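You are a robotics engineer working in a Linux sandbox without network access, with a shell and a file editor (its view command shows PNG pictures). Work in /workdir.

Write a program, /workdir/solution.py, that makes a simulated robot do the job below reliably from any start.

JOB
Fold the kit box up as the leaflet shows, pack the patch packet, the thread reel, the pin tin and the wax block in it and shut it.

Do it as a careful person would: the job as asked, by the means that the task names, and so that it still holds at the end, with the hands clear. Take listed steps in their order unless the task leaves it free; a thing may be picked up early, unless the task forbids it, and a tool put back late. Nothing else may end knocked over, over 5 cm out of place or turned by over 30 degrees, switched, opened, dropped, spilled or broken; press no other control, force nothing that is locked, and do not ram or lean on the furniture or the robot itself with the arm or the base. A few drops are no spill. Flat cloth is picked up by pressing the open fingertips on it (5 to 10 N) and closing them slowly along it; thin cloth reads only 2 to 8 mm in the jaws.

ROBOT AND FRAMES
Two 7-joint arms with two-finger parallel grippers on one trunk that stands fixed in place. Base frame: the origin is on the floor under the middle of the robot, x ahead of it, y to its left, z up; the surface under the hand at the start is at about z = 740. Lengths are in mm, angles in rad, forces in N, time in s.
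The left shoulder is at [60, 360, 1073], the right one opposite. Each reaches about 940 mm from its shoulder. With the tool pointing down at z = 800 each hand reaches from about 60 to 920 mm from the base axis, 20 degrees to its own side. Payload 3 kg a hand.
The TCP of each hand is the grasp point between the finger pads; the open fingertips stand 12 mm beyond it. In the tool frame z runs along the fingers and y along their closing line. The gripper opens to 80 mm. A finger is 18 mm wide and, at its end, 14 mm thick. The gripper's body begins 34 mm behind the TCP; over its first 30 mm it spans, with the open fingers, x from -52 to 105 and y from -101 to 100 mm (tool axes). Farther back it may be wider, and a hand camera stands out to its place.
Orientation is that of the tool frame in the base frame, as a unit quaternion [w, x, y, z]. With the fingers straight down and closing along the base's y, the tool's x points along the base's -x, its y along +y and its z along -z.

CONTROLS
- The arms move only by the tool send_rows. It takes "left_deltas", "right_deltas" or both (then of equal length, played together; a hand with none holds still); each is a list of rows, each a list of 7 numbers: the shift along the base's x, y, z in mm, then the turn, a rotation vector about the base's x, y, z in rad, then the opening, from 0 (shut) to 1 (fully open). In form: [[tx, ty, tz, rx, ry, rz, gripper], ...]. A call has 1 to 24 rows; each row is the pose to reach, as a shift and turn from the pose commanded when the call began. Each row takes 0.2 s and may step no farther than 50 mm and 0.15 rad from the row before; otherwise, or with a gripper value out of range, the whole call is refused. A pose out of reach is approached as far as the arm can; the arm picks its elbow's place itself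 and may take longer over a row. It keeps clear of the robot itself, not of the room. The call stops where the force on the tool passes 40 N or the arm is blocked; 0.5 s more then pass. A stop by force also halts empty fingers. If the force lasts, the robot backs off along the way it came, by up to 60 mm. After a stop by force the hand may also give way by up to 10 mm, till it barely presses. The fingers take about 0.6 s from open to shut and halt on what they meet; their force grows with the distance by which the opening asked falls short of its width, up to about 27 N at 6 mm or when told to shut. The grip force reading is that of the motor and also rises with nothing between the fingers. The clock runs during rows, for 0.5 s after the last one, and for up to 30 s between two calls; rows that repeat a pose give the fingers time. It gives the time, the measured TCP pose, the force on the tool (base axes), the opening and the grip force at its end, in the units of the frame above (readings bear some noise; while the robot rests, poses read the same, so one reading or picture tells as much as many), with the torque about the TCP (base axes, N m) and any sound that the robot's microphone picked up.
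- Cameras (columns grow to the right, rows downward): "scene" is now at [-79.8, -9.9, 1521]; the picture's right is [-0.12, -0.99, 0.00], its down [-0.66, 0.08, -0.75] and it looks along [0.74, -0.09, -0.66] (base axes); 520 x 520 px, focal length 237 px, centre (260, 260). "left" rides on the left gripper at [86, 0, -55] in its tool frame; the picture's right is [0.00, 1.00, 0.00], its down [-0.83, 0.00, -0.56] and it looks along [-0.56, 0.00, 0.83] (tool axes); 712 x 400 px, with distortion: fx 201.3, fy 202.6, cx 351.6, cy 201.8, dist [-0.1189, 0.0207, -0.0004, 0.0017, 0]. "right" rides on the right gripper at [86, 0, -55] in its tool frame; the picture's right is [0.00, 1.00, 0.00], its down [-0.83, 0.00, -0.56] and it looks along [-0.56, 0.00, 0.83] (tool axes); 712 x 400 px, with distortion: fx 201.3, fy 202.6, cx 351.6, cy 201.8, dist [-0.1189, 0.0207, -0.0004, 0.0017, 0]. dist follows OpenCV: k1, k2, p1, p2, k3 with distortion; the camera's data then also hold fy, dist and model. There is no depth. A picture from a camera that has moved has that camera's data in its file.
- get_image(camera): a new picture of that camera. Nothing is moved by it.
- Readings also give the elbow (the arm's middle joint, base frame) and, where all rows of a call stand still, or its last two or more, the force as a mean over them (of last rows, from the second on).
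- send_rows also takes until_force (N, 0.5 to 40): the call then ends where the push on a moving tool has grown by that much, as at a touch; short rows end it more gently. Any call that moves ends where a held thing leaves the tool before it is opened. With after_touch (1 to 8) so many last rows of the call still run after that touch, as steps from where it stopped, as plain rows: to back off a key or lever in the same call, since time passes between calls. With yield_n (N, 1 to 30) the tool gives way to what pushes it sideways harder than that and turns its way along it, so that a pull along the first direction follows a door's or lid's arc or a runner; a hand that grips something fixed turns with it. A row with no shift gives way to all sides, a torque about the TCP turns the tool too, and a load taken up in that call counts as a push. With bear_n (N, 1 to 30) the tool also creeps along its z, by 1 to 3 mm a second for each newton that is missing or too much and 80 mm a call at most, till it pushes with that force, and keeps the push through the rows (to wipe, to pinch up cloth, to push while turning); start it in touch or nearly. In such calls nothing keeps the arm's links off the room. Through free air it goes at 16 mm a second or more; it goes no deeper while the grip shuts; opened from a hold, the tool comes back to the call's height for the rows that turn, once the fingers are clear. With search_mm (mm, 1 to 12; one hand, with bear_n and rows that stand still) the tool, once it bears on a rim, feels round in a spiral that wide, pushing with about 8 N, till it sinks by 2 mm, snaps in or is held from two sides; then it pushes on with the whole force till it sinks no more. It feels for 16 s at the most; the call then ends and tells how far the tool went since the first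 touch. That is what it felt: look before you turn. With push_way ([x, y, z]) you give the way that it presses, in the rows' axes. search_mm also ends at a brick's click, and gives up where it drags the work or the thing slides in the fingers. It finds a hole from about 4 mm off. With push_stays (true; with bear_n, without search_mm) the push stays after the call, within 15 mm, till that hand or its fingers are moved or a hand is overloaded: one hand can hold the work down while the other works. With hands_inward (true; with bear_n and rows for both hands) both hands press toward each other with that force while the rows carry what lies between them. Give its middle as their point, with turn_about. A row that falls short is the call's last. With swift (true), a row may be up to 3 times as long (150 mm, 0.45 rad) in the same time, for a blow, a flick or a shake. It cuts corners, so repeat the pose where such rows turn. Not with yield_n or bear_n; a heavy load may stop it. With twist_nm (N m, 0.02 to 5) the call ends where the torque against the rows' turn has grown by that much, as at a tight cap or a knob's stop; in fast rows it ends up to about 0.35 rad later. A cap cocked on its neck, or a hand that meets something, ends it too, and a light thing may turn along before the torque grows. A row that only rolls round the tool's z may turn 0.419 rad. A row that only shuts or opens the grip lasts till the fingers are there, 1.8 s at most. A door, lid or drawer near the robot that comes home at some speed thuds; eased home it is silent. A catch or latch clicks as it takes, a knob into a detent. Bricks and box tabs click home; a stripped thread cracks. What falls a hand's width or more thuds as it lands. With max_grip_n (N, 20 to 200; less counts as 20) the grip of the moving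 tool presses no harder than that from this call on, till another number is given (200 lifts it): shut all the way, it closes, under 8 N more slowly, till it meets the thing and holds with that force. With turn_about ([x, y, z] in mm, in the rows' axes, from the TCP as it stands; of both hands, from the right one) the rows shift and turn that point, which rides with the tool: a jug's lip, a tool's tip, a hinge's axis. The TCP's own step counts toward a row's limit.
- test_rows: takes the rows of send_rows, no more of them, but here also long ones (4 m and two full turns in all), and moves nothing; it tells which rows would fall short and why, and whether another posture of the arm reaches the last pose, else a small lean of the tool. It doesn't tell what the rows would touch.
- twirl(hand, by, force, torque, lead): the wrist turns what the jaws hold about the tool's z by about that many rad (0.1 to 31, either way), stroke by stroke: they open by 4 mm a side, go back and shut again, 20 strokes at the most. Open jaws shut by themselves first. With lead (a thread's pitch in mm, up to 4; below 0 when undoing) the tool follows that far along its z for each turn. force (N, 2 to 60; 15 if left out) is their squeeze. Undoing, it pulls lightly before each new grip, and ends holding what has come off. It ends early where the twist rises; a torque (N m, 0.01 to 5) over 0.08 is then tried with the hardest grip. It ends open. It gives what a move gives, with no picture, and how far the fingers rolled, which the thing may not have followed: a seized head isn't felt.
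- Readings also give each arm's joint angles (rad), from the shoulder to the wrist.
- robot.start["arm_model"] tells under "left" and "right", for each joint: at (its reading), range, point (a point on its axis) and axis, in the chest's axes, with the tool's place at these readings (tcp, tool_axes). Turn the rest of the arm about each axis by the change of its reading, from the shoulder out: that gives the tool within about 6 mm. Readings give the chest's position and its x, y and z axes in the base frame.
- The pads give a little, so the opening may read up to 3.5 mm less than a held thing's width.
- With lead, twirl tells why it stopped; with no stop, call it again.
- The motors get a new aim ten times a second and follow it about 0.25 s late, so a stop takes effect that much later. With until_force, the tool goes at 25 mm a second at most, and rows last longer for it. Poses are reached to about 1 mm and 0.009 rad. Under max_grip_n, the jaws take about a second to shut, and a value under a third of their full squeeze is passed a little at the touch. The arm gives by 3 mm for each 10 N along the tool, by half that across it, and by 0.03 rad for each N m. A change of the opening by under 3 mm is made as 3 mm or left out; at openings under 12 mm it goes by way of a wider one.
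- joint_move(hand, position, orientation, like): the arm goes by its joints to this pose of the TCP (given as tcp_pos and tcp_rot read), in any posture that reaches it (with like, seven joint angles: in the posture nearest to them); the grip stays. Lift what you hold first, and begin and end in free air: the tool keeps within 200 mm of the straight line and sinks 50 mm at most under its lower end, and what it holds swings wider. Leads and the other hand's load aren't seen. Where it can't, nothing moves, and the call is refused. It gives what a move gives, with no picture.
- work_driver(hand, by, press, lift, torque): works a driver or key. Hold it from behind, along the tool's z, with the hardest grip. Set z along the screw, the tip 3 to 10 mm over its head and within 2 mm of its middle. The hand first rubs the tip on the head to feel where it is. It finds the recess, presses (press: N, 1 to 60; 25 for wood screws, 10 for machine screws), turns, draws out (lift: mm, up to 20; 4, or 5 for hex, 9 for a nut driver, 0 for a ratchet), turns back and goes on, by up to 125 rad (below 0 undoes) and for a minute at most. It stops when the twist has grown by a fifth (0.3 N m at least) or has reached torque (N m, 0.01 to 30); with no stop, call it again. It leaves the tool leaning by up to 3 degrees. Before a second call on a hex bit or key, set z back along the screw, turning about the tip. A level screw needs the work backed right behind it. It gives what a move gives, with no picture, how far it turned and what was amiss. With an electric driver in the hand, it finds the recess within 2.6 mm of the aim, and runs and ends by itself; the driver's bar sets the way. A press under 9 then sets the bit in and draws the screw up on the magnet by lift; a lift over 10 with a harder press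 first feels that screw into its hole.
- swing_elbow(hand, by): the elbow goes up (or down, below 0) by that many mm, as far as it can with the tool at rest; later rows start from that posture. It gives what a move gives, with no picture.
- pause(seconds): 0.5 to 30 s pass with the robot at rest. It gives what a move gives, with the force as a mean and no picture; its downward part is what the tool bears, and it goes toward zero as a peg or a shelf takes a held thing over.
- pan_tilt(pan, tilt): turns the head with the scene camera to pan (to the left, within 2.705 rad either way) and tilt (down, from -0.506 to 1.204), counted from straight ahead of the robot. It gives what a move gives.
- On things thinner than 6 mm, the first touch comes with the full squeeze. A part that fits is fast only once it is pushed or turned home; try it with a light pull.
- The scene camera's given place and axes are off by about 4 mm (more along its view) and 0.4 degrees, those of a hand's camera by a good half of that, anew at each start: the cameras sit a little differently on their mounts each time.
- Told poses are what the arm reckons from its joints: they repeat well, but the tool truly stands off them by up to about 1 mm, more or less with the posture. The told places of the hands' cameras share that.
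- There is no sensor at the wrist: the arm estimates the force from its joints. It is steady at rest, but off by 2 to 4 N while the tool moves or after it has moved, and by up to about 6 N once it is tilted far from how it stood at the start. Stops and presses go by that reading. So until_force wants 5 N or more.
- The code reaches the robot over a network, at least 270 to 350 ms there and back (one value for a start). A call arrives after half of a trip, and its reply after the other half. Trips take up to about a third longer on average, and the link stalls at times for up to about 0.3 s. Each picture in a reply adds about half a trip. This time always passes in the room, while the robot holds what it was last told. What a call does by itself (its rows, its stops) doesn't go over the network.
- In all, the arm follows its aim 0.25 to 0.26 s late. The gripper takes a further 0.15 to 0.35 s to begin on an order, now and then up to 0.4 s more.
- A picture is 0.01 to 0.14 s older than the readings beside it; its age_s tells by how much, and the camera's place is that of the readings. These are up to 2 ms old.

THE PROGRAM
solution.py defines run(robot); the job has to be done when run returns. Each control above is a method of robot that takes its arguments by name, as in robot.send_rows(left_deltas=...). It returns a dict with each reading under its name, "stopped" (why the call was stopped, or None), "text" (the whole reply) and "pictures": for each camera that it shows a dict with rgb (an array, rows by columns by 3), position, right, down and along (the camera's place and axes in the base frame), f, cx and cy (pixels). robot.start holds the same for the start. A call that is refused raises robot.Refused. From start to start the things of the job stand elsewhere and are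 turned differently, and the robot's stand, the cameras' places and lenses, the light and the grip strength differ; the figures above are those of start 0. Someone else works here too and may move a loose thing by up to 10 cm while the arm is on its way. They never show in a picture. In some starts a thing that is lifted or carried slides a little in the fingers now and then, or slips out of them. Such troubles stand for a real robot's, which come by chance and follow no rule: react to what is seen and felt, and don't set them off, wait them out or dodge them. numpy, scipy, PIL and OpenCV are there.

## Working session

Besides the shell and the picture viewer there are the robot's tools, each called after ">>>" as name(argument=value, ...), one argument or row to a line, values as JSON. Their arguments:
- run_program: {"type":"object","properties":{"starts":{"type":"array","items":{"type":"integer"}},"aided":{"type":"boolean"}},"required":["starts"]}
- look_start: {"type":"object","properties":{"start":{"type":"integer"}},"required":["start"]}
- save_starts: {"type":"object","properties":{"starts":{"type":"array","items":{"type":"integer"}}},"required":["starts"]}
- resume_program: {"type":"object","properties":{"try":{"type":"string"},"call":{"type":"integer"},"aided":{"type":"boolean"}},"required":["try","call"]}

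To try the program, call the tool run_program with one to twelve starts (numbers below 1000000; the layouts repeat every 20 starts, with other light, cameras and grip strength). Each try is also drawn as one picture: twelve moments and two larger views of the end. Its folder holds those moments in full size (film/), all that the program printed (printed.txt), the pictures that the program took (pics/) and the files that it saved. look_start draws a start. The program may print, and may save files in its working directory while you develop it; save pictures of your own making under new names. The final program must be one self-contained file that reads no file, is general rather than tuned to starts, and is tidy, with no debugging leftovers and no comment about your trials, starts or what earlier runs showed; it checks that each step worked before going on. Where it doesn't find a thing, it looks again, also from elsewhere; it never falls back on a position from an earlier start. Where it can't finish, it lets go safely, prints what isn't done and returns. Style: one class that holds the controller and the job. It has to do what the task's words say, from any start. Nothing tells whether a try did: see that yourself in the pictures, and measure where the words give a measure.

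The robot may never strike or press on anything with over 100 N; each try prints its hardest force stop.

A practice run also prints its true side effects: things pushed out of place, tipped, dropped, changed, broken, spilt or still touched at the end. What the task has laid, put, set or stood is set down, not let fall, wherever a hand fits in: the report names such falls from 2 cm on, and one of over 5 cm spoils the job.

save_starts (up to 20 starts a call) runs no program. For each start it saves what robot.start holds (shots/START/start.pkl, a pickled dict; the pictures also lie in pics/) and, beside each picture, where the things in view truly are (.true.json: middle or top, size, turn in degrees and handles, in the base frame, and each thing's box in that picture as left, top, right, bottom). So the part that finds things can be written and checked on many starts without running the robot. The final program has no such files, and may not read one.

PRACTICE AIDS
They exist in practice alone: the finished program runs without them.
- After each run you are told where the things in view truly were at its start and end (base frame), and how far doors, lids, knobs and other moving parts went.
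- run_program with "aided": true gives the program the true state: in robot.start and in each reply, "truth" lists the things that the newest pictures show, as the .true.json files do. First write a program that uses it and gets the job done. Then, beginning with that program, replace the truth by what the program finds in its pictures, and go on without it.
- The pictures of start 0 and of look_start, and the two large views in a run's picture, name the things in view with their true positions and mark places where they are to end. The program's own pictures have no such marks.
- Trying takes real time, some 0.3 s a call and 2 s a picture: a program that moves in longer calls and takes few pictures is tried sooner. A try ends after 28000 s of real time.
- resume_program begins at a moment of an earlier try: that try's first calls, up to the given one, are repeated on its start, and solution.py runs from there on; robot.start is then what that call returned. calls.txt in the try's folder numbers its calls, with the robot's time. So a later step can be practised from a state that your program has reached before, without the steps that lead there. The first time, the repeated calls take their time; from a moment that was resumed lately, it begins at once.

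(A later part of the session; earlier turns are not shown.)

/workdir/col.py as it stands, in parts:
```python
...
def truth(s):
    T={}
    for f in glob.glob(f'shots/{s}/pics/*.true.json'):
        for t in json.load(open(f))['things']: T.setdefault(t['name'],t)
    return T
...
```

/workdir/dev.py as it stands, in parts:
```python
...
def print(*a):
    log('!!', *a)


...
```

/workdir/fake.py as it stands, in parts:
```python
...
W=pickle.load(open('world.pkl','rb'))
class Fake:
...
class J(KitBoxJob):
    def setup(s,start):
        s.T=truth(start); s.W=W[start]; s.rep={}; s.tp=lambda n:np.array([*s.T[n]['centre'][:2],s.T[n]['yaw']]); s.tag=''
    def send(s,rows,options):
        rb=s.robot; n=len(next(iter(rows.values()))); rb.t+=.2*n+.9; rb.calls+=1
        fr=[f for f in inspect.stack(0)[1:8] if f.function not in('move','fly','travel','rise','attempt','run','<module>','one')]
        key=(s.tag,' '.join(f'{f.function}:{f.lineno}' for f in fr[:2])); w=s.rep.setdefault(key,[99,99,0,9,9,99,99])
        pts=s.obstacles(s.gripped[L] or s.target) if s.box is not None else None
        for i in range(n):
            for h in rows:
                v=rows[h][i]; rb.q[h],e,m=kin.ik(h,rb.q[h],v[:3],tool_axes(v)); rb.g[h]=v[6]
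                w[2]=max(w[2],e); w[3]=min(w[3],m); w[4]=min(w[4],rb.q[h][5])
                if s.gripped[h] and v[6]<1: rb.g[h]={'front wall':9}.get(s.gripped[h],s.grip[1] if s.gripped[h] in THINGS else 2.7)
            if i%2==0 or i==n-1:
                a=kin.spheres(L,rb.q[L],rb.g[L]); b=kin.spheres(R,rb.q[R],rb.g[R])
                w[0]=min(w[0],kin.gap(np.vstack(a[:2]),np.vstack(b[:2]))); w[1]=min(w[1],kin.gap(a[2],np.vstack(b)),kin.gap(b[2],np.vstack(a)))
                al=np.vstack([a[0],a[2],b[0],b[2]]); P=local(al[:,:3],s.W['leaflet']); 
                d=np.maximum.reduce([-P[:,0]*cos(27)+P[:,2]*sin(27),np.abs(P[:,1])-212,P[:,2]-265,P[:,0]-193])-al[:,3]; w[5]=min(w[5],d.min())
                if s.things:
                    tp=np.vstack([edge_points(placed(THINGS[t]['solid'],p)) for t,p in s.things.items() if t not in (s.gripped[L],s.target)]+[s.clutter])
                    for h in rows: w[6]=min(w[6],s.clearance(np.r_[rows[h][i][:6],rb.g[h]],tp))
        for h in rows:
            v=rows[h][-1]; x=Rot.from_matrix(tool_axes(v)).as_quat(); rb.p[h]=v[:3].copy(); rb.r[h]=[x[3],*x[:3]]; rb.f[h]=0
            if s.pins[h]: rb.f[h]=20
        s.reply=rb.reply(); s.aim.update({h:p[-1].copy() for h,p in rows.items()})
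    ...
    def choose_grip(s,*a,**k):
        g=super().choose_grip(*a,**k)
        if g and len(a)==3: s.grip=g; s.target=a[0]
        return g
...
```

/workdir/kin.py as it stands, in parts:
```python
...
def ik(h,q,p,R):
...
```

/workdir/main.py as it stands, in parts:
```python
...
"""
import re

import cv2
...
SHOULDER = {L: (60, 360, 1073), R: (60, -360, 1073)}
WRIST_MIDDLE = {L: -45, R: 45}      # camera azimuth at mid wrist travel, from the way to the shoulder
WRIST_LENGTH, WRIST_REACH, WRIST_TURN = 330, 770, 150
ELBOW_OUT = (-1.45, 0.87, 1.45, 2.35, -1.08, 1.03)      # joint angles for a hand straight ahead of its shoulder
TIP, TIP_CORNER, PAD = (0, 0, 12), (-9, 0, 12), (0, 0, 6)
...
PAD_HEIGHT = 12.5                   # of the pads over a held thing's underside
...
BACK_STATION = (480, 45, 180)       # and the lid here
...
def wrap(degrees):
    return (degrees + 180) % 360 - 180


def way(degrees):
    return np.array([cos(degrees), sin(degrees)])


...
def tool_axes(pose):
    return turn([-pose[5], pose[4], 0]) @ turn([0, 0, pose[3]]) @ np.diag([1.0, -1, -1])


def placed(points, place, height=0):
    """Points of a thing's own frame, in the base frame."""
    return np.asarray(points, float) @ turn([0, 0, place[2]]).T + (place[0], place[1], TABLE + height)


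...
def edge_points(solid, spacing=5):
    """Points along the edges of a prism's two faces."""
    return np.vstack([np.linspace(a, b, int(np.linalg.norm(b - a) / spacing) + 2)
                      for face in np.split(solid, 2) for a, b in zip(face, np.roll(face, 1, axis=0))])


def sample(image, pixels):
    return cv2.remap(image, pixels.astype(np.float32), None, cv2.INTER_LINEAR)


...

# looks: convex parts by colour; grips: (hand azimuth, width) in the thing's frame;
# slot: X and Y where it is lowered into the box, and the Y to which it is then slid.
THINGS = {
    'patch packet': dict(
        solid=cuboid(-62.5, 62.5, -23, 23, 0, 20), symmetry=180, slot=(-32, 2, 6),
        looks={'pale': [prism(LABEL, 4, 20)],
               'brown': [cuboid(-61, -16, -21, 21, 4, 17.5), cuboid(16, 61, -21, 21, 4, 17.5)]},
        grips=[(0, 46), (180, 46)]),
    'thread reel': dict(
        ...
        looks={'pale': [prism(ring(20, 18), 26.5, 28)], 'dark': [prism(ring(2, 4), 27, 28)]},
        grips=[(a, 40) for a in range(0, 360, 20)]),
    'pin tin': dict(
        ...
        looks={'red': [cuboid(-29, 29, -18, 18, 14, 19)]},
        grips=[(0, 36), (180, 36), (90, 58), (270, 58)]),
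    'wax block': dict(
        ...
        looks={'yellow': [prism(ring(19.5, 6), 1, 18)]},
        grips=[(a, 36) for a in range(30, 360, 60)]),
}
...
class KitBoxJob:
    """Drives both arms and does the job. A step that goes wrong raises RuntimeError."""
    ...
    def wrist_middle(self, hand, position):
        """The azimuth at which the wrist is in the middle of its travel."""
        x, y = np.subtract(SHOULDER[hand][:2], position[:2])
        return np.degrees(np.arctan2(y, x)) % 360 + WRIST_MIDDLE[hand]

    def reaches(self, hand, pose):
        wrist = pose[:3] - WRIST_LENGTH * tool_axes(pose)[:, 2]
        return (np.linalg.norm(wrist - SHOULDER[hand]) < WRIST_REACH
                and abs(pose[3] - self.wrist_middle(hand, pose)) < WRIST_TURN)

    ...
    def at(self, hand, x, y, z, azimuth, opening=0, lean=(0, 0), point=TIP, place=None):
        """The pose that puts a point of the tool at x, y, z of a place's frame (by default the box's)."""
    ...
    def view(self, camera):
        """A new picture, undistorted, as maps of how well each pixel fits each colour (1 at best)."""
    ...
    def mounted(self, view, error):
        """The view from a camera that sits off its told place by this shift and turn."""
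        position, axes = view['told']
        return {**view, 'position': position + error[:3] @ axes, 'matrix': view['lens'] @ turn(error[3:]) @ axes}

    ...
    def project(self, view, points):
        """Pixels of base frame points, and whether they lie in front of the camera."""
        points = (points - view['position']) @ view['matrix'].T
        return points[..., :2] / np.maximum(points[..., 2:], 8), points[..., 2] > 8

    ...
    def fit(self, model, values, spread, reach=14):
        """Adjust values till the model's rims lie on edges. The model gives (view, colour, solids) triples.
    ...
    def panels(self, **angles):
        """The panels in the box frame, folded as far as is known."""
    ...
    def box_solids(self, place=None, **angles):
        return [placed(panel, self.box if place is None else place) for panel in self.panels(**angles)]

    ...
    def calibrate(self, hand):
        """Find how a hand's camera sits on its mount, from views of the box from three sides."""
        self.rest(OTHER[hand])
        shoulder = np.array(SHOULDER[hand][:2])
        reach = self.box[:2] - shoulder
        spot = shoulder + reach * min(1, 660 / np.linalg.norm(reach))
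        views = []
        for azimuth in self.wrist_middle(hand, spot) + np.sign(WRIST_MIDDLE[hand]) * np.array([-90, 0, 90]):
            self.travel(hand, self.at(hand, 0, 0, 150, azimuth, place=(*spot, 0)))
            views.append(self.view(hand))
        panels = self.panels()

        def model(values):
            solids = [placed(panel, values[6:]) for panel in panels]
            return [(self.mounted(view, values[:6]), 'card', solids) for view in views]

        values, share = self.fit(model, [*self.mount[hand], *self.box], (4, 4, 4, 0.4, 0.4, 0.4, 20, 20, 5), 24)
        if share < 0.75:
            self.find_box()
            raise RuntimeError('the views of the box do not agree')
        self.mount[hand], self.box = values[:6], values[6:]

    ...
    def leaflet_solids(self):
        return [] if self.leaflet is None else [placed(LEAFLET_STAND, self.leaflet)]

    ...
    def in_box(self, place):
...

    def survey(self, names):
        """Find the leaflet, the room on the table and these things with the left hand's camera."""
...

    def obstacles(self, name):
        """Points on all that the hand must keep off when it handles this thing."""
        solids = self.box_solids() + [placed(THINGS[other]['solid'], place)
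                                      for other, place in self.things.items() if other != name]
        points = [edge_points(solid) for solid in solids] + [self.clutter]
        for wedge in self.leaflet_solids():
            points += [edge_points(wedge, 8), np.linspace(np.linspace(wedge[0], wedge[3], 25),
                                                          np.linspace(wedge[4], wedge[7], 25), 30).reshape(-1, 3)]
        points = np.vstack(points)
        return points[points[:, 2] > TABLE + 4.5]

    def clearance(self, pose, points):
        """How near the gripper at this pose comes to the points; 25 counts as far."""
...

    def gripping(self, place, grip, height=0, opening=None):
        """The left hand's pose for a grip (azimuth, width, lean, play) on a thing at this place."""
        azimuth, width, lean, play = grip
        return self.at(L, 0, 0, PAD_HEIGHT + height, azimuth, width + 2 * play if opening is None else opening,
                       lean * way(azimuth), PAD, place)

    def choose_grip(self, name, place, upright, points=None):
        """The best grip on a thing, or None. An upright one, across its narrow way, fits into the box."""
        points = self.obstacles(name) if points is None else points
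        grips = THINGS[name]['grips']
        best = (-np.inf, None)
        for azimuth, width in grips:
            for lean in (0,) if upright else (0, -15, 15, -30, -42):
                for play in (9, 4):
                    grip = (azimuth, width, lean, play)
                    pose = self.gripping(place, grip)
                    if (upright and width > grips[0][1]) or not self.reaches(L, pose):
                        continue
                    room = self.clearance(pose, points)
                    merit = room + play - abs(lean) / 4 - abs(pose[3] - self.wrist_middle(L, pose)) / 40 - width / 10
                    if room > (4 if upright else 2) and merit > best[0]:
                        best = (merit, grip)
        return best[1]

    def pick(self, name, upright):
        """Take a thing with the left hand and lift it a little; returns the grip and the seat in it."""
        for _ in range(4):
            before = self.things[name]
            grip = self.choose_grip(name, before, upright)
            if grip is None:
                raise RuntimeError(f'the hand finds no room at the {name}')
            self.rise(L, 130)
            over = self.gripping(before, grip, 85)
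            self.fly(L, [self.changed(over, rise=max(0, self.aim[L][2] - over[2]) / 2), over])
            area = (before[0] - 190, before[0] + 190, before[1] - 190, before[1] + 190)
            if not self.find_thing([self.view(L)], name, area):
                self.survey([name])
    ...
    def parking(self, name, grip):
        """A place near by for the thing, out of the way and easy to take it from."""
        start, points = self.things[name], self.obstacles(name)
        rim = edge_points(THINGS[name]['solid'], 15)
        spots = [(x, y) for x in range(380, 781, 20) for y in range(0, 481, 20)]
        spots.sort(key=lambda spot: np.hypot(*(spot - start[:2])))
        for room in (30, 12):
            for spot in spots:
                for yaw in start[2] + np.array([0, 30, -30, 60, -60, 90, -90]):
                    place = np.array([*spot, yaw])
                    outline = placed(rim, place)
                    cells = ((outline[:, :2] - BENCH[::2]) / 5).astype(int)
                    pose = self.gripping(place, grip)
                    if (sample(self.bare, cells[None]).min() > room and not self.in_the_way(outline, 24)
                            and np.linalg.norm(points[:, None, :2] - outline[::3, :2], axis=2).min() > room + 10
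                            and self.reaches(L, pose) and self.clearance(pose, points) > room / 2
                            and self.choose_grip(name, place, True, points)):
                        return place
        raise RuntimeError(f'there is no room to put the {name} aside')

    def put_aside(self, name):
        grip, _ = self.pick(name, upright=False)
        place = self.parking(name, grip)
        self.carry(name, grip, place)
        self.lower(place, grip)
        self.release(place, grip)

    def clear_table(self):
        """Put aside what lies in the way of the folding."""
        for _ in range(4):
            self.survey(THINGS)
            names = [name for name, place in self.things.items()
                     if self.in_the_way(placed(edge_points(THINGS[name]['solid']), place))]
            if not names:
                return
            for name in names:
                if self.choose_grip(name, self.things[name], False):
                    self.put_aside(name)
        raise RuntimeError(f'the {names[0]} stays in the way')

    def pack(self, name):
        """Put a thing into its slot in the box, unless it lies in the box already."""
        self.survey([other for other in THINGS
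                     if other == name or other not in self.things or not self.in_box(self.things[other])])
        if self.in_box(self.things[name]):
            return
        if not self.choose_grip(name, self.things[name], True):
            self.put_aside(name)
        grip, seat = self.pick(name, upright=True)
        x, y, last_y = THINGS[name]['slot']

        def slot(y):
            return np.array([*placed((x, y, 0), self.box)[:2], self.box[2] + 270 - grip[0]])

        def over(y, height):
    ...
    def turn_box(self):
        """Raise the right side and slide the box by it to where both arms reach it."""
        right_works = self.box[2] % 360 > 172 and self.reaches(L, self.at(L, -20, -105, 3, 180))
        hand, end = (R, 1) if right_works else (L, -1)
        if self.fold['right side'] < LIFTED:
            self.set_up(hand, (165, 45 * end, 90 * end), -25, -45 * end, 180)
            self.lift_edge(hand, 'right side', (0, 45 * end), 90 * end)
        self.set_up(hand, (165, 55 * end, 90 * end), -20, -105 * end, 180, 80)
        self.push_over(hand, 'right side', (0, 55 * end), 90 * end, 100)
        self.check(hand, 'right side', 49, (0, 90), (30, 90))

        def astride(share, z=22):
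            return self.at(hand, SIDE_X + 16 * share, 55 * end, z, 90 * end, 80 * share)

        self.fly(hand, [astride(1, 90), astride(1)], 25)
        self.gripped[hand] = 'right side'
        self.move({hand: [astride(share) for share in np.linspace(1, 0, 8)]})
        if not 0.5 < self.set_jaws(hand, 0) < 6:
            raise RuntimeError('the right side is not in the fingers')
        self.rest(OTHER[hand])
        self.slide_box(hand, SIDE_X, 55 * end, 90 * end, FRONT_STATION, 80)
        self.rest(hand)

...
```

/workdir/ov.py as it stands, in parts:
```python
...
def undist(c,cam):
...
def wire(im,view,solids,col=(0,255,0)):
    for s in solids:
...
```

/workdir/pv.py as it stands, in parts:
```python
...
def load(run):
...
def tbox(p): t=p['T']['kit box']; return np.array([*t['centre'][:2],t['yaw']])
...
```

```bash
cd /workdir && python3 fake.py 2 | cut -c1-200 | head -5; python3 - <<'E'
import sys,numpy as np,pv
from main import *
np.set_printoptions(precision=2,suppress=True,linewidth=200)
for run,hand in (('044_start2',R),('044_start7',L),('044_start3',L),('044_start16',R)):
    P=pv.load(run); ps=[p for p in P if p['tag']=='calibrate '+hand][:3]
    j0,c=pv.job(ps[0]); views=[]; print({k:c[k] for k in ('f','fy','cx','cy','dist')})
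    for p in ps:
        j,_=pv.job(p); j.box=j0.box; j.card_colour=j0.card_colour; views.append(j.view(hand))
    def model(values):
        solids = [placed(panel*(1,1,1), values[6:9]) for panel in j0.panels()]
        return [(j0.mounted({**view,'lens':view['lens']@np.diag([1+values[9]/100,1+values[10]/100,1])}, values[:6]), 'card', solids) for view in views]
    v,sh=j0.fit(model,[*j0.mount[hand],*j0.box,0,0],(4,4,4,.4,.4,.4,20,20,5,2,2),24); e=v[6:9]-pv.tbox(ps[0]); e[2]=wrap(e[2])
    print(run,hand,v[:6],v[9:],e,round(sh,2))
E
```

```text
pack patch packet: the hand finds no room at the patch packet
Not done: pack the patch packet, pack the thread reel, pack the pin tin, pack the wax block, shut the lid
== 2 t=891 calls=413  pin tin [732. -21.  77.]->[740.  40. 137.] grip(0, 36, 15, 9)
   turn_box  [lift_edge:980 turn_box:1094] hands 11
   fold_side left [lift_edge:975 fold_side:1115] arms -4.4
{'f': 201.3, 'fy': 202.6, 'cx': 351.6, 'cy': 201.8, 'dist': [-0.1189, 0.0207, -0.0004, 0.0017, 0]}
044_start2 right [ 1.23  0.06 -3.45 -0.35  0.62  0.45] [0.21 0.08] [ 0.85 -0.92 -0.26] 0.83
{'f': 201.3, 'fy': 202.6, 'cx': 351.6, 'cy': 201.8, 'dist': [-0.1189, 0.0207, -0.0004, 0.0017, 0]}
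044_start7 left [-2.24  0.93 -3.48 -0.26 -0.13 -0.15] [0.36 0.27] [-0.06  0.68  0.27] 0.93
{'f': 201.3, 'fy': 202.6, 'cx': 351.6, 'cy': 201.8, 'dist': [-0.1189, 0.0207, -0.0004, 0.0017, 0]}
044_start3 left [ 0.19 -2.33  2.82  0.16 -0.05 -0.01] [-0.19 -0.21] [ 0.28 -0.62  0.52] 0.96
{'f': 201.3, 'fy': 202.6, 'cx': 351.6, 'cy': 201.8, 'dist': [-0.1189, 0.0207, -0.0004, 0.0017, 0]}
044_start16 right [-2.14 -0.72 -0.76  0.01 -0.15 -0.15] [-0.23 -0.2 ] [0.37 0.71 0.24] 0.98
```

```bash
cd /workdir && python3 - <<'E'
s=open('main.py').read()
def rep(a,b,n=1):
    global s
    assert s.count(a)==n,(a,s.count(a))
    s=s.replace(a,b)
rep("if share < 0.75:","if share < 0.68:")
a=s.index("    def obstacles(self"); b=s.index("        points = [edge_points(solid) for solid in solids] + [self.clutter]")
s=s[:a]+'''    def obstacles(self, name, things):
        """Points on all that the hand must keep off when it handles this thing."""
        solids = self.box_solids() + [placed(THINGS[other]['solid'], place)
                                      for other, place in things.items() if other != name]
'''+s[b:]
rep('''    def choose_grip(self, name, place, upright, points=None):''','''    def choose_grip(self, name, upright, things=None):''')
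rep('''        points = self.obstacles(name) if points is None else points
        grips = THINGS[name]['grips']
''','''        things = things or self.things
        place, points, grips = things[name], self.obstacles(name, things), THINGS[name]['grips']
''')
rep("grip = self.choose_grip(name, before, upright)","grip = self.choose_grip(name, upright)")
rep("points = self.obstacles(name)\n        tall","points = self.obstacles(name, self.things)\n        tall")
rep("start, points = self.things[name], self.obstacles(name)","start, points = self.things[name], self.obstacles(name, self.things)")
rep("""                    pose = self.gripping(place, grip)
                    if (sample(self.bare""","""                    pose, things = self.gripping(place, grip), {**self.things, name: place}
                    if (sample(self.bare""")
rep("""                            and self.choose_grip(name, place, True, points)):
""","""                            and self.choose_grip(name, True, things)
                            and all(self.choose_grip(other, False, things) for other in others)):
""")
rep("""        for room in (30, 12):
            for spot in spots:""","""        for room, others in ((30, self.unpacked()), (12, self.unpacked()), (12, [])):
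            for spot in spots:""")
rep("""    def put_aside(self, name):
        grip, _""","""    def unpacked(self):
        return [name for name in THINGS if name not in self.things or not self.in_box(self.things[name])]

    def put_aside(self, name):
        \"\"\"Move a thing to a better place; first its neighbour, if that keeps the hand from it.\"\"\"
        others = [other for other in self.unpacked() if other != name and self.choose_grip(other, False)]
        if others and not self.choose_grip(name, False):
            self.put_aside(min(others, key=lambda other: np.hypot(*(self.things[other] - self.things[name])[:2])))
        grip, _""")
rep("""                if self.choose_grip(name, self.things[name], False):
                    self.put_aside(name)
""","""                self.put_aside(name)
""")
rep("""        self.survey([other for other in THINGS
                     if other == name or other not in self.things or not self.in_box(self.things[other])])
""","""        self.survey([other for other in THINGS if other == name or other in self.unpacked()])
""")
rep("if not self.choose_grip(name, self.things[name], True):","if not self.choose_grip(name, True):")
open('main.py','w').write(s)
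s=open('fake.py').read()
rep("pts=s.obstacles(s.gripped[L] or s.target) if s.box is not None else None\n","pass\n")
rep("        if g and len(a)==3: s.grip=g; s.target=a[0]","        if g and inspect.stack(0)[1].function=='pick': s.grip=g; s.target=a[0]")
open('fake.py','w').write(s)
E
time python3 fake.py | grep -E "^==|Not|Error|things|leaf|ikerr|^[a-z_]+ .*: " | cut -c1-260 | sed 's/ grip([^)]*)//g; s/\. / /g; s/\.\]/]/g'
```

```text
== 0 t=1216 calls=594  patch packet [ 681   34 -129]->[720  60 -39] thread reel [564  45  -8]->[660 180  -8] pin tin [501 125 -60]->[500 220   0] wax block [400  19 -99]->[600 24
== 1 t=1185 calls=578  patch packet [643 196 -51]->[660 200 -51] thread reel [ 534  -10 -151]->[ 740   80 -151] pin tin [650  69 -70]->[780 180 -70] wax block [408  36  68]->[520 
== 2 t=915 calls=427  pin tin [732 -21  77]->[740  20  77] pin tin [732 -21  77]->[740  20  77]
== 3 t=1169 calls=566  thread reel [441  36   9]->[440 220   9] wax block [ 631  133 -120]->[ 660  200 -120] pin tin [842  64 102]->[780 100 102]
== 4 t=1168 calls=566  patch packet [548 143 126]->[540 240 186] thread reel [423  37 -85]->[420 220   5] pin tin [803  70 112]->[780 100 112]
== 5 t=1142 calls=550  thread reel [542 154 151]->[540 220 151] pin tin [869 196  60]->[740 240 120]
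== 6 t=1144 calls=552  pin tin [583  79  34]->[700  80  34] wax block [483  57 143]->[480 220 143]
== 7 t=1139 calls=552  thread reel [605  13 -72]->[540 220 -72] pin tin [690   5 -85]->[780 200 -55]
   turn_box  [set_up:370 turn_box:1099] ikerr 23, lim 0
   turn_box  [lift_edge:980 turn_box:1100] ikerr 25, lim 0
   turn_box  [lift_edge:988 turn_box:1100] ikerr 3.8, lim 0
   turn_box  [lift_edge:989 turn_box:1100] ikerr 36, lim 0
   turn_box  [set_up:370 turn_box:1101] ikerr 28, lim 0
   turn_box  [push_over:1008 turn_box:1102] ikerr 29, lim 0
   turn_box  [push_over:1014 turn_box:1102] ikerr 3.9, lim 0
   turn_box  [push_over:1016 turn_box:1102] ikerr 7.4, lim 0
== 8 t=1190 calls=581  patch packet [744  -2  -5]->[740  40 -35] thread reel [619  37  60]->[700 160  60] pin tin [532  30 -78]->[580 240 -78] wax block [634 106 -67]->[660 240 -9
pack patch packet: the hand finds no room at the patch packet
Not done: pack the patch packet, pack the thread reel, pack the pin tin, pack the wax block, shut the lid
== 9 t=1115 calls=536  thread reel [530 175 -63]->[520 220 -63]
== 10 t=1139 calls=550  thread reel [442 164 -60]->[440 220 -60] wax block [595 202 -26]->[560 220 -26]
== 11 t=1089 calls=519 
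== 12 t=1159 calls=564  thread reel [ 444  -36 -137]->[ 440  220 -137] pin tin [644 123 -84]->[660 200 -84] wax block [505  79  90]->[520 220 120]
== 13 t=1155 calls=564  thread reel [684  18 -34]->[700  60 -34] pin tin [578  71 -53]->[640 220 -53] wax block [604 -14 155]->[540 220 155]
== 14 t=1185 calls=579  patch packet [696  59 134]->[700  80 134] pin tin [515 112  87]->[580 220 177] wax block [763 -80  91]->[780 120 121] pin tin [515 112  87]->[620 280 177] g
== 15 t=1086 calls=518 
== 16 t=1141 calls=551  patch packet [400  95  79]->[660 200 109] pin tin [ 535  119 -164]->[ 440  240 -134]
== 17 t=989 calls=475  thread reel [635 187 -86]->[660 180 -86] wax block [687 106  50]->[700 100  50]
== 18 t=1111 calls=536  thread reel [412 159 -73]->[440 220 -73]
== 19 t=1156 calls=565  thread reel [ 688   60 -122]->[ 700   80 -122] pin tin [580 129 110]->[580 240 110] wax block [430  77  99]->[420 220  99]
real	3m30.956s
user	5m39.622s
sys	0m0.784s
```

```bash
cd /workdir && python3 fake.py 17 | head -3 | cut -c1-200; cat > t1.py <<'E'
import numpy as np,pickle,fake,sys
from fake import *
for st,name in ((2,'patch packet'),(17,'pin tin')):
    j=J(Fake(st)); j.setup(st); j.box=np.array(BACK_STATION,float); j.leaflet=j.W['leaflet']; j.clutter=j.W['clutter']; j.things={name:j.tp(name)}
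    for n in j.fold: j.fold[n]=90*(n not in('lid','back wall'))
    j.fold['back wall']=41
    print(st,name,j.tp(name),j.leaflet, {n:j.tp(n) for n in THINGS})
    pts=j.obstacles(name,j.things)
    for az,w in THINGS[name]['grips']:
        for lean in (0,-15,15,-30,30,-42):
            p=j.gripping(j.tp(name),(az,w,lean,4)); wr=p[:3]-WRIST_LENGTH*tool_axes(p)[:,2]
            if np.linalg.norm(wr-SHOULDER[L])<800: print('  ',az,lean,'wrist',np.linalg.norm(wr-SHOULDER[L]).round(),'turn',(p[3]-j.wrist_middle(L,p)).round(),'clear',j.clearance(p,pts).round(1))
E
python3 t1.py
```

```text
== 17 t=989 calls=475  thread reel [635. 187. -86.]->[660. 180. -86.] grip(200, 40, 0, 9) wax block [687. 106.  50.]->[700. 100.  50.] grip(90, 36, 0, 9)
   turn_box  [lift_edge:986 turn_box:1100] hands 11
   fold_side left [lift_edge:986 fold_side:1121] hands 11
2 patch packet [884.  69. -38.] [ 894. -286.   -1.] {'patch packet': array([884.,  69., -38.]), 'thread reel': array([ 736.,  159., -106.]), 'pin tin': array([732., -21.,  77.]), 'wax block': array([655., 180.,  19.])}
   0 -15 wrist 792.0 turn -154.0 clear 25.0
   0 -30 wrist 717.0 turn -154.0 clear 25.0
   0 -42 wrist 668.0 turn -154.0 clear 25.0
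   180 15 wrist 792.0 turn 26.0 clear 25.0
   180 30 wrist 717.0 turn 26.0 clear 25.0
17 pin tin [842. -86. 161.] [ 795. -343.    2.] {'patch packet': array([770., 181., -88.]), 'thread reel': array([635., 187., -86.]), 'pin tin': array([842., -86., 161.]), 'wax block': array([687., 106.,  50.])}
   0 30 wrist 736.0 turn 56.0 clear 0.0
   180 -30 wrist 736.0 turn -124.0 clear 0.0
   180 -42 wrist 684.0 turn -124.0 clear 0.0
```

```bash
cd /workdir && python3 fake.py 17 | grep -v "^   " | cut -c1-200; python3 - <<'E'
import pickle,cv2,numpy as np,ov,ds
from main import *
from col import truth
W=pickle.load(open('world.pkl','rb')); ims=[]
for s in (17,):
    d=pickle.load(open(f'shots/{s}/start.pkl','rb')); T=truth(s); j=KitBoxJob(ds.Rb(d)); j.box=np.array([*T['kit box']['centre'][:2],T['kit box']['yaw']]); j.leaflet=W[s]['leaflet']
    print([ (n,t['centre'],t.get('size')) for n,t in T.items() if 'leaf' in n or 'stand' in n])
    for cam in ('scene',L):
        v=j.view(cam); im=ov.undist(d['pictures'][cam],cam)
        for w in j.leaflet_solids(): ov.wire(im,v,[w[[0,1,2,3,4,5,6,7]],w[[0,4,7,3,0,4,7,3]]],(0,0,255))
        u=j.project(v,np.array(T['pin tin']['centre']))[0]; r=90 if cam=='scene' else 170
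        ims.append(cv2.resize(cv2.getRectSubPix(im,(2*r,2*r),tuple(u)),(560,560),interpolation=cv2.INTER_CUBIC))
cv2.imwrite('v/a.png',np.hstack(ims))
E
```

```text
pack pin tin: the hand finds no room at the pin tin
Not done: pack the pin tin, pack the wax block, shut the lid
== 17 t=989 calls=475  thread reel [635. 187. -86.]->[660. 180. -86.] grip(200, 40, 0, 9) wax block [687. 106.  50.]->[700. 100.  50.] grip(90, 36, 0, 9)
[]
```

View /workdir/v/a.png

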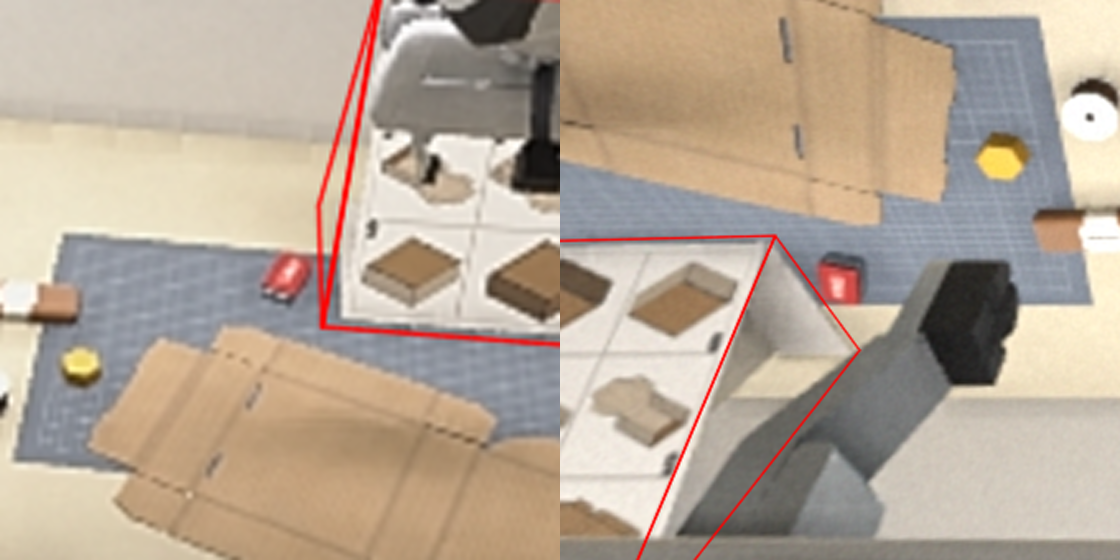

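```bash
cd /workdir && python3 - <<'E'
s=open('main.py').read()
def rep(a,b,n=1):
    global s
    assert s.count(a)==n,(a,s.count(a))
    s=s.replace(a,b)
rep("""# looks: convex parts by colour; grips: (hand azimuth, width) in the thing's frame;
""","""# looks: convex parts by colour; grips: hand azimuth in the thing's frame, width, and how far off centre it may be;
""")
rep("grips=[(0, 46), (180, 46)]","grips=[(0, 46, 25), (180, 46, 25)]")
rep("grips=[(a, 40) for","grips=[(a, 40, 0) for")
rep("grips=[(0, 36), (180, 36), (90, 58), (270, 58)]","grips=[(0, 36, 16), (180, 36, 16), (90, 58, 0), (270, 58, 0)]")
rep("grips=[(a, 36) for","grips=[(a, 36, 0) for")
a=s.index("    def gripping(self"); b=s.index("    def choose_grip")
s=s[:a]+'''    def gripping(self, place, grip, height=0, opening=None):
        """The left hand's pose for a grip (azimuth, width, lean, play, shift) on a thing at this place."""
        azimuth, width, lean, play, shift = grip
        return self.at(L, *shift * way(azimuth), PAD_HEIGHT + height, azimuth,
                       width + 2 * play if opening is None else opening, lean * way(azimuth), PAD, place)

'''+s[b:]
a=s.index("        for azimuth, width in grips:"); b=s.index("        return best[1]\n\n    def pick")
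s=s[:a]+'''        for (azimuth, width, off), lean, play, side in itertools.product(
                grips, (0,) if upright else (0, -15, 15, -28, 28, -38, -46), (9, 4), (0, 1)):
            grip = (azimuth, width, lean, play, side * off * np.sign(lean))
            pose = self.gripping(place, grip)
            if (side and not grip[4]) or (upright and width > grips[0][1]) or not self.reaches(L, pose):
                continue
            room = self.clearance(pose, points)
            merit = (room + play - abs(lean) / 4 - 3 * side - width / 10
                     - abs(pose[3] - self.wrist_middle(L, pose)) / 40)
            if room > (4 if upright else 2) and merit > best[0]:
                best = (merit, grip)
'''+s[b:]
rep("import re\n","import itertools\nimport re\n")
rep("WRIST_LENGTH, WRIST_REACH, WRIST_TURN = 330, 770, 150","WRIST_LENGTH, WRIST_NEAR, WRIST_FAR, WRIST_TURN = 330, 310, 770, 150")
rep("return (np.linalg.norm(wrist - SHOULDER[hand]) < WRIST_REACH","return (WRIST_NEAR < np.linalg.norm(wrist - SHOULDER[hand]) < WRIST_FAR")
rep("""        right_works = self.box[2] % 360 > 172 and self.reaches(L, self.at(L, -20, -105, 3, 180))
""","""        right_works = (self.box[2] % 360 > 172 and self.reaches(L, self.at(L, -20, -105, 3, 180))
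                       and self.reaches(R, self.at(R, 165, 55, 0, 90)))
""")
open('main.py','w').write(s)
E
time python3 fake.py 7 17 2 16 | grep -vE "fold_(ear|front|wing|side)|draw_box|shut " | cut -c1-360 | sed 's/\. / /g; s/\.\]/]/g; s/np.float64//g'
```

```text
The box is packed and shut.
The box is packed and shut.
== 7 t=1138 calls=552  thread reel [605  13 -72]->[540 220 -72] grip(220, 40, 0, 9, np.int64(0)) pin tin [690   5 -85]->[780 200 -55] grip(180, 36, 0, 9, np.int64(0))
   turn_box  [lift_edge:987 turn_box:1102] hands 11
== 17 t=1151 calls=552  thread reel [635 187 -86]->[660 180 -86] grip(200, 40, 0, 9, np.int64(0)) pin tin [842 -86 161]->[740 180 161] grip(180, 36, -46, 9, np.int64(-16))
   turn_box  [lift_edge:987 turn_box:1102] hands 11
   pack pin tin [pick:829 put_aside:910] lim 0.077
   pack pin tin [set_jaws:340 pick:833] lim 0.077
== 2 t=1143 calls=552  pin tin [732 -21  77]->[740  40 137] grip(0, 36, 15, 9, np.int64(0)) patch packet [884  69 -38]->[760 240  -8] grip(180, 46, 28, 9, np.int64(0))
   turn_box  [lift_edge:987 turn_box:1102] hands 11
   pack patch packet [pick:829 put_aside:910] ikerr 1.4
   pack patch packet [set_jaws:340 pick:833] ikerr 1.4e+02, lim 0
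   pack patch packet [carry:865 put_aside:912] ikerr 3.1e+02, lim 0
   pack patch packet [lower:847 put_aside:913] ikerr 3.1e+02, lim 0
   pack patch packet [release:853 release:59] ikerr 2.8e+02, lim 0
   pack patch packet [set_jaws:340 release:854] ikerr 2.8e+02, lim 0
   pack patch packet [release:856 release:59] ikerr 3.3e+02, lim 0
   pack patch packet [pick:811 pack:935] ikerr 4e+02, lim 0
   pack patch packet [pick:813 pack:935] ikerr 3.6e+02, lim 0
   pack patch packet [pick:822 pack:935] ikerr 1.9e+02, lim 0
   pack patch packet [pick:829 pack:935] ikerr 1.6e+02, lim 0
   pack patch packet [pick:836 pack:935] ikerr 1.7e+02, lim 0
   pack patch packet [carry:865 pack:944] ikerr 4e+02, lim 0
   pack patch packet [pack:945] ikerr 4e+02, lim 0
   pack patch packet [pack:952] ikerr 3e+02, lim 0
   pack patch packet [lower:847 pack:954] ikerr 3e+02, lim 0
   pack patch packet [pack:960 worker:125] ikerr 2.8e+02, lim 0
   pack patch packet [pack:962] ikerr 3.6e+02, lim 0
   pack thread reel [survey:738 pack:930] ikerr 4.9e+02, lim 0
   pack thread reel [pick:813 pack:935] ikerr 4e+02, lim 0
   pack thread reel [pick:822 pack:935] ikerr 2e+02, lim 0
   pack thread reel [pick:829 pack:935] ikerr 1.6e+02, lim 0
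   pack thread reel [set_jaws:340 pick:833] ikerr 1.4e+02, lim 0
   pack thread reel [pick:836 pack:935] ikerr 1.7e+02, lim 0
   pack thread reel [carry:865 pack:944] ikerr 4.3e+02, lim 0
   pack thread reel [pack:945] ikerr 4e+02, lim 0
   pack thread reel [pack:952] ikerr 3.3e+02, lim 0
   pack thread reel [lower:847 pack:954] ikerr 3.2e+02, lim 0
   pack thread reel [pack:960 worker:125] ikerr 2.8e+02, lim 0
   pack thread reel [release:853 release:59] ikerr 2.6e+02, lim 0
   pack thread reel [set_jaws:340 release:854] ikerr 2.6e+02, lim 0
   pack thread reel [release:856 release:59] ikerr 2.8e+02, lim 0
   pack thread reel [pack:962] ikerr 3.4e+02, lim 0
   pack pin tin [survey:738 pack:930] ikerr 4.9e+02, lim 0
   pack pin tin [pick:813 pack:935] ikerr 3.9e+02, lim 0
   pack pin tin [pick:822 pack:935] ikerr 1.3e+02, lim 0
   pack pin tin [pick:829 pack:935] ikerr 86, lim 0
   pack pin tin [set_jaws:340 pick:833] ikerr 67, lim 0
   pack pin tin [pick:836 pack:935] ikerr 95, lim 0
   pack pin tin [carry:865 pack:944] ikerr 4e+02, lim 0
   pack pin tin [pack:945] ikerr 3.7e+02, lim 0
   pack pin tin [pack:952] ikerr 3.4e+02, lim 0
   pack pin tin [lower:847 pack:954] ikerr 3.4e+02, lim 0
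   pack pin tin [pack:960 worker:125] ikerr 2.9e+02, lim 0
   pack pin tin [release:853 release:59] ikerr 2.9e+02, lim 0
   pack pin tin [set_jaws:340 release:854] ikerr 3e+02, lim 0
   pack pin tin [release:856 release:59] ikerr 3.2e+02, lim 0
   pack pin tin [pack:962] ikerr 3.4e+02, lim 0
   pack wax block [survey:738 pack:930] ikerr 4.9e+02, lim 0
   pack wax block [pick:813 pack:935] ikerr 4e+02, lim 0
   pack wax block [pick:822 pack:935] ikerr 3e+02, lim 0
   pack wax block [pick:829 pack:935] ikerr 2.7e+02, lim 0
   pack wax block [set_jaws:340 pick:833] ikerr 2.5e+02, lim 0
   pack wax block [pick:836 pack:935] ikerr 2.8e+02, lim 0
   pack wax block [carry:865 pack:944] ikerr 3.9e+02, lim 0
   pack wax block [pack:945] ikerr 3.7e+02, lim 0
   pack wax block [pack:952] ikerr 3.6e+02, lim 0
   pack wax block [lower:847 pack:954] ikerr 3.5e+02, lim 0
   pack wax block [pack:960 worker:125] ikerr 3e+02, lim 0
   pack wax block [release:853 release:59] ikerr 3e+02, lim 0
   pack wax block [set_jaws:340 release:854] ikerr 3e+02, lim 0
   pack wax block [release:856 release:59] ikerr 3.3e+02, lim 0
   pack wax block [pack:962] ikerr 3.6e+02, lim 0
== 16 t=1141 calls=551  patch packet [400  95  79]->[660 200 109] grip(0, 46, 0, 9, np.int64(0)) pin tin [ 535  119 -164]->[ 440  240 -134] grip(0, 36, 0, 9, np.int64(0))
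   turn_box  [lift_edge:982 turn_box:1102] q6 0.023
   turn_box  [lift_edge:987 turn_box:1102] hands 11, q6 0.025
real	0m34.117s
user	1m0.384s
sys	0m0.579s
```

```bash
cd /workdir && sed -n 1,25p kin.py; sed -n 85,110p kin.py; cat > t1.py <<'E'
import numpy as np,pickle,fake,sys,kin
from fake import *
np.set_printoptions(precision=2)
d=pickle.load(open('shots/0/start.pkl','rb')); print([j['range'] for j in d['arm_model']['left']['joints']] if 'joints' in d['arm_model']['left'] else d['arm_model']['left'])
for st,name,grips in ((2,'patch packet',[(180,46,28,9,0),(180,46,28,9,25),(180,46,15,9,25),(0,46,-28,9,0)]),(17,'pin tin',[(180,36,-46,9,-16)])):
    j=J(Fake(st)); j.setup(st)
    for grip in grips:
      q=j.robot.q[L]; a=j.aim[L]; o=[]
      for b in (j.at(L,0,0,290,0,place=(640,170,180)),j.gripping(j.tp(name),grip,85),j.gripping(j.tp(name),grip,0)):
        for v in np.linspace(a,b,25): q,e,m=kin.ik(L,q,v[:3],tool_axes(v))
        a=b; o.append(f'{q} e{e:.1f} m{m:.2f}')
      print(st,grip,*o[1:],np.linalg.norm(b[:3]-330*tool_axes(b)[:,2]-SHOULDER[L]).round())
E
python3 t1.py
```

```text
import numpy as np, pickle, cv2
from scipy.spatial.transform import Rotation as Rot
AM=pickle.load(open('/workdir/shots/0/start.pkl','rb'))['arm_model']
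def rvm(v):
    t=np.linalg.norm(v)
    if t<1e-12: return np.eye(3)
    k=v/t; K=np.array([[0,-k[2],k[1]],[k[2],0,-k[0]],[-k[1],k[0],0]])
    return np.eye(3)+np.sin(t)*K+(1-np.cos(t))*K@K
def fk(h,q):
    m=AM[h]; R=np.eye(3); t=np.array([0,0,1073.1]); P=[];Ax=[]
    for i in range(7):
        p=np.array(m['point'][i]); a=np.array(m['axis'][i]); a=a/np.linalg.norm(a)
        P.append(R@p+t); Ax.append(R@a)
        Q=rvm(a*(q[i]-m['at'][i])); t=t+R@(p-Q@p); R=R@Q
    return R@np.array(m['tcp'])+t, R@np.array(m['tool_axes']).T, np.array(P), np.array(Ax)
def ik(h,q,p,R):
    q=np.array(q,float); rg=np.array(AM[h]['range'])
    for it in range(40):
        p0,R0,P,Ax=fk(h,q); e=np.r_[(p-p0)/300,Rot.from_matrix(R@R0.T).as_rotvec()]
        if np.abs(e).max()<1e-3: break
        J=np.vstack([np.cross(Ax,p0-P).T/300,Ax.T])
        m=np.minimum(q-rg[:,0],rg[:,1]-q); W=np.diag(np.clip(m/0.3,0.05,1))
        dq=W@J.T@np.linalg.solve(J@W@J.T+1e-3*np.eye(6),e)
        q=np.clip(q+dq*min(1,0.2/np.abs(dq).max()),rg[:,0],rg[:,1])
    return q,np.abs(e).max()*300,np.minimum(q-rg[:,0],rg[:,1]-q).min()
def caps(h,q):
    p,Rm,P,Ax=fk(h,q); W=P[4]; f=Ax[4]*(1 if h=='left' else -1); z=Rm[:,2]; b=Ax[5]*(-1 if h=='left' else 1)
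    return dict(bulge=line(W,W+80*b,53,10),bar=line(W+80*b,W+70*b+170*f,35,10),fore=line(W+200*f,P[3],62,20),l6=line(W,p-z*210,50,20),l7=line(p-z*210,p-z*130,48,20))
def guard(ql,qr,name=False):
    """distance between the wrist bulges and forearms; the controller blocks at about 0"""
    a,b=caps('left',ql),caps('right',qr)
    if name: return min((round(gap(a[i],b[k])),i,k) for i in a for k in b)
    return gap(np.vstack(list(a.values())),np.vstack(list(b.values())))
def swivel(h,q):
    """elbow angle from the top, outward positive"""
    p,Rm,P,Ax=fk(h,q); u=P[4]-P[0]; u/=np.linalg.norm(u); up=A(0,0,1)-u*u[2]; up/=np.linalg.norm(up); o=np.cross(up,u)*(1 if h=='left' else -1); e=P[3]-P[0]
    return np.degrees(np.arctan2(e@o,e@up))
def ik_at(h,q,p,R,phi):
    q=np.array(q,float)
    for it in range(60):
        q,e,m=ik(h,q,p,R); d=phi-swivel(h,q)
        if abs(d)<1: break
        p0,R0,P,Ax=fk(h,q); J=np.vstack([np.cross(Ax,p0-P).T/300,Ax.T]); n=np.linalg.svd(J)[2][-1]
        g=(swivel(h,q+n*1e-3)-swivel(h,q))/1e-3; q=q+n*np.clip(d/g,-.15,.15)
    return q,e,m
{'at': [0.21398, 0.0363, 0.1014, 2.21692, -0.00489, 0.8889, 0.318], 'range': [[-2.86234, 2.86234], [-1.72788, 1.72788], [-2.86234, 2.86234], [0.10472, 3.03687], [-2.86234, 2.86234], [-0.57596, 3.12414], [-3.64774, 2.07694]], 'point': [[60.0, 360.0, 0.0], [60.0, 360.0, 0.0], [71.2, 357.6, 315.8], [149.6, 332.0, 312.8], [482.2, 222.8, 134.7], [482.2, 222.8, 134.7], [565.8, 195.3, 27.7]], 'axis': [[0.0, 0.0, -1.0], [0.2123, 0.9772, 0.0], [-0.0355, 0.0077, -0.9993], [0.31, 0.9507, -0.0037], [-0.7372, 0.2428, 0.6306], [0.313, 0.9498, 0.0002], [0.0003, -0.0003, 1.0]], 'slides': [False, False, False, False, False, False, False], 'tcp': [565.7, 195.4, -72.3], 'tool_axes': [[-1.0, 0.0003, 0.0003], [0.0003, 1.0, 0.0003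], [-0.0003, 0.0003, -1.0]]}
2 (180, 46, 28, 9, 0) [ 0.21  1.23  0.22  0.86 -0.02  0.61 -0.41] e0.0 m0.49 [ 0.26  1.56  0.21  0.47 -0.    0.67 -0.45] e1.4 m0.17 726.0
2 (180, 46, 28, 9, 25) [ 0.17  1.1   0.23  1.11 -0.01  0.49 -0.43] e0.0 m0.63 [ 0.19  1.31  0.22  0.95 -0.01  0.44 -0.46] e0.0 m0.42 703.0
2 (180, 46, 15, 9, 25) [ 0.25  1.27  0.16  0.7  -0.06  0.94 -0.35] e0.2 m0.46 [ 0.29  1.57  0.1   0.35 -0.01  0.98 -0.38] e6.0 m0.16 769.0
2 (0, 46, -28, 9, 0) [ 0.03  1.32  0.61  0.83 -0.55  0.66 -3.36] e0.1 m0.29 [ 0.25  1.56  0.23  0.47 -0.04  0.67 -3.58] e1.4 m0.07 726.0
17 (180, 36, -46, 9, -16) [ 0.35  1.24  0.24  0.96 -1.07  0.26 -2.19] e0.0 m0.49 [ 0.39  1.52  0.24  0.66 -1.03  0.25 -2.26] e0.1 m0.21 655.0
```

```bash
cd /workdir && python3 - <<'E'
s=open('main.py').read()
def rep(a,b,n=1):
    global s
    assert s.count(a)==n,(a,s.count(a))
    s=s.replace(a,b)
rep("WRIST_LENGTH, WRIST_NEAR, WRIST_FAR, WRIST_TURN = 330, 310, 770, 150","""WRIST_BACK, WRIST_ASIDE = 207, 88   # the wrist's place from the TCP
WRIST_NEAR, WRIST_FAR, WRIST_TURN = 245, 697, 150""")
a=s.index("        wrist = pose[:3] - WRIST_LENGTH"); b=s.index("                and abs(pose[3] - self.wrist_middle(hand, pose)) < WRIST_TURN)")
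s=s[:a]+'''        x, y, z = (pose[:3] - SHOULDER[hand]) @ tool_axes(pose)
        return (WRIST_NEAR < np.hypot(np.hypot(x, y) - WRIST_ASIDE, z - WRIST_BACK) < WRIST_FAR
'''+s[b:]
rep("side * off * np.sign(lean))","side * off * int(np.sign(lean)))")
open('main.py','w').write(s)
E
time python3 fake.py 2 17 3 5 4 18 14 8 | grep -vE "fold_(ear|front|wing|side)|draw_box|shut |hands 11|is packed" | cut -c1-420 | sed 's/\. / /g; s/\.\]/]/g; s/np.float64//g' | head -40
```

```text
pack patch packet: the hand finds no room at the patch packet
pack pin tin: the hand finds no room at the pin tin
== 2 t=914 calls=427  pin tin [732 -21  77]->[740  20  77] grip(0, 36, 0, 9, 0) pin tin [732 -21  77]->[740  20  77] grip(0, 36, 0, 9, 0)
== 17 t=989 calls=475  thread reel [635 187 -86]->[660 180 -86] grip(200, 40, 0, 9, 0) wax block [687 106  50]->[700 100  50] grip(90, 36, 0, 9, 0)
== 3 t=1169 calls=566  thread reel [441  36   9]->[440 220   9] grip(80, 40, 0, 9, 0) wax block [ 631  133 -120]->[ 660  200 -120] grip(270, 36, 0, 9, 0) pin tin [842  64 102]->[780  80 102] grip(270, 58, -38, 9, 0)
== 5 t=1143 calls=550  thread reel [542 154 151]->[540 220 151] grip(320, 40, 0, 9, 0) pin tin [869 196  60]->[740 240 120] grip(90, 58, 28, 9, 0)
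== 4 t=1168 calls=566  patch packet [548 143 126]->[540 240 186] grip(0, 46, 0, 9, 0) thread reel [423  37 -85]->[420 220   5] grip(180, 40, 0, 9, 0) pin tin [803  70 112]->[780 100 112] grip(0, 36, 15, 9, 16)
== 18 t=1111 calls=536  thread reel [412 159 -73]->[440 220 -73] grip(180, 40, 0, 9, 0)
== 14 t=1189 calls=580  patch packet [696  59 134]->[700  80 134] grip(0, 46, 0, 9, 0) pin tin [515 112  87]->[580 220 177] grip(0, 36, 0, 9, 0) wax block [763 -80  91]->[680 240   1] grip(90, 36, 28, 9, 0) pin tin [515 112  87]->[680 140 237] grip(270, 58, 0, 9, 0)
== 8 t=1184 calls=580  patch packet [744  -2  -5]->[740  40 -35] grip(180, 46, 0, 9, 0) thread reel [619  37  60]->[700 160  60] grip(0, 40, 0, 9, 0) pin tin [532  30 -78]->[580 240 -78] grip(180, 36, 0, 9, 0) wax block [634 106 -67]->[660 240 -97] grip(150, 36, 0, 9, 0)
   turn_box  [rest:335 turn_box:1116] arms -4.5
real	5m58.049s
user	8m52.967s
sys	0m0.653s
```

```bash
cd /workdir && python3 -c "import main" && cat > t1.py <<'E'
import numpy as np,pickle,fake,sys,kin
from fake import *
np.set_printoptions(precision=2)
for st,name in ((2,'patch packet'),(17,'pin tin'),(3,'pin tin'),(5,'pin tin')):
    j=J(Fake(st)); j.setup(st); j.box=np.array(BACK_STATION,float); j.leaflet=j.W['leaflet']; j.clutter=j.W['clutter']; j.things={name:j.tp(name)}
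    pts=j.obstacles(name,j.things); print(st,name,j.tp(name))
    for az,w,off in THINGS[name]['grips']:
      for lean in (0,-15,15,-28,28,34,-38,-46):
        for sh in {0,off*int(np.sign(lean))}:
            p=j.gripping(j.tp(name),(az,w,lean,9,sh)); x,y,z=(p[:3]-SHOULDER[L])@tool_axes(p); d=np.hypot(np.hypot(x,y)-88,z-207)
            if d<712: print(f'   az{az} lean{lean} sh{sh} d{d:.0f} turn{p[3]-j.wrist_middle(L,p):.0f} clear{j.clearance(p,pts):.0f}',end=';')
    print()
E
python3 t1.py
```

```text
2 patch packet [884.  69. -38.]
   az0 lean-28 sh-25 d698 turn-154 clear25;   az0 lean-38 sh0 d708 turn-154 clear25;   az0 lean-38 sh-25 d685 turn-154 clear25;   az0 lean-46 sh0 d702 turn-154 clear25;   az0 lean-46 sh-25 d680 turn-154 clear25;   az180 lean28 sh25 d698 turn26 clear25;   az180 lean34 sh25 d690 turn26 clear25;
17 pin tin [842. -86. 161.]
   az180 lean-46 sh-16 d711 turn-124 clear8;
3 pin tin [842.  64. 102.]
   az0 lean28 sh16 d709 turn-13 clear25;   az0 lean34 sh0 d711 turn-12 clear25;   az0 lean34 sh16 d704 turn-13 clear25;   az180 lean-28 sh-16 d709 turn167 clear25;   az180 lean-38 sh0 d708 turn168 clear25;   az180 lean-38 sh-16 d702 turn167 clear25;   az180 lean-46 sh0 d705 turn167 clear25;   az180 lean-46 sh-16 d698 turn167 clear25;   az90 lean28 sh0 d692 turn78 clear19;   az90 lean34 sh0 d684 turn78 clear21;   az270 lean-28 sh0 d692 turn-102 clear19;   az270 lean-38 sh0 d679 turn-102 clear23;   az270 lean-46 sh0 d673 turn-102 clear25;
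5 pin tin [869. 196.  60.]
   az90 lean15 sh0 d701 turn26 clear12;   az90 lean28 sh0 d674 turn26 clear15;   az90 lean34 sh0 d666 turn26 clear15;   az270 lean-15 sh0 d701 turn-154 clear12;   az270 lean-28 sh0 d674 turn-154 clear15;   az270 lean-38 sh0 d661 turn-154 clear15;   az270 lean-46 sh0 d656 turn-154 clear15;
```

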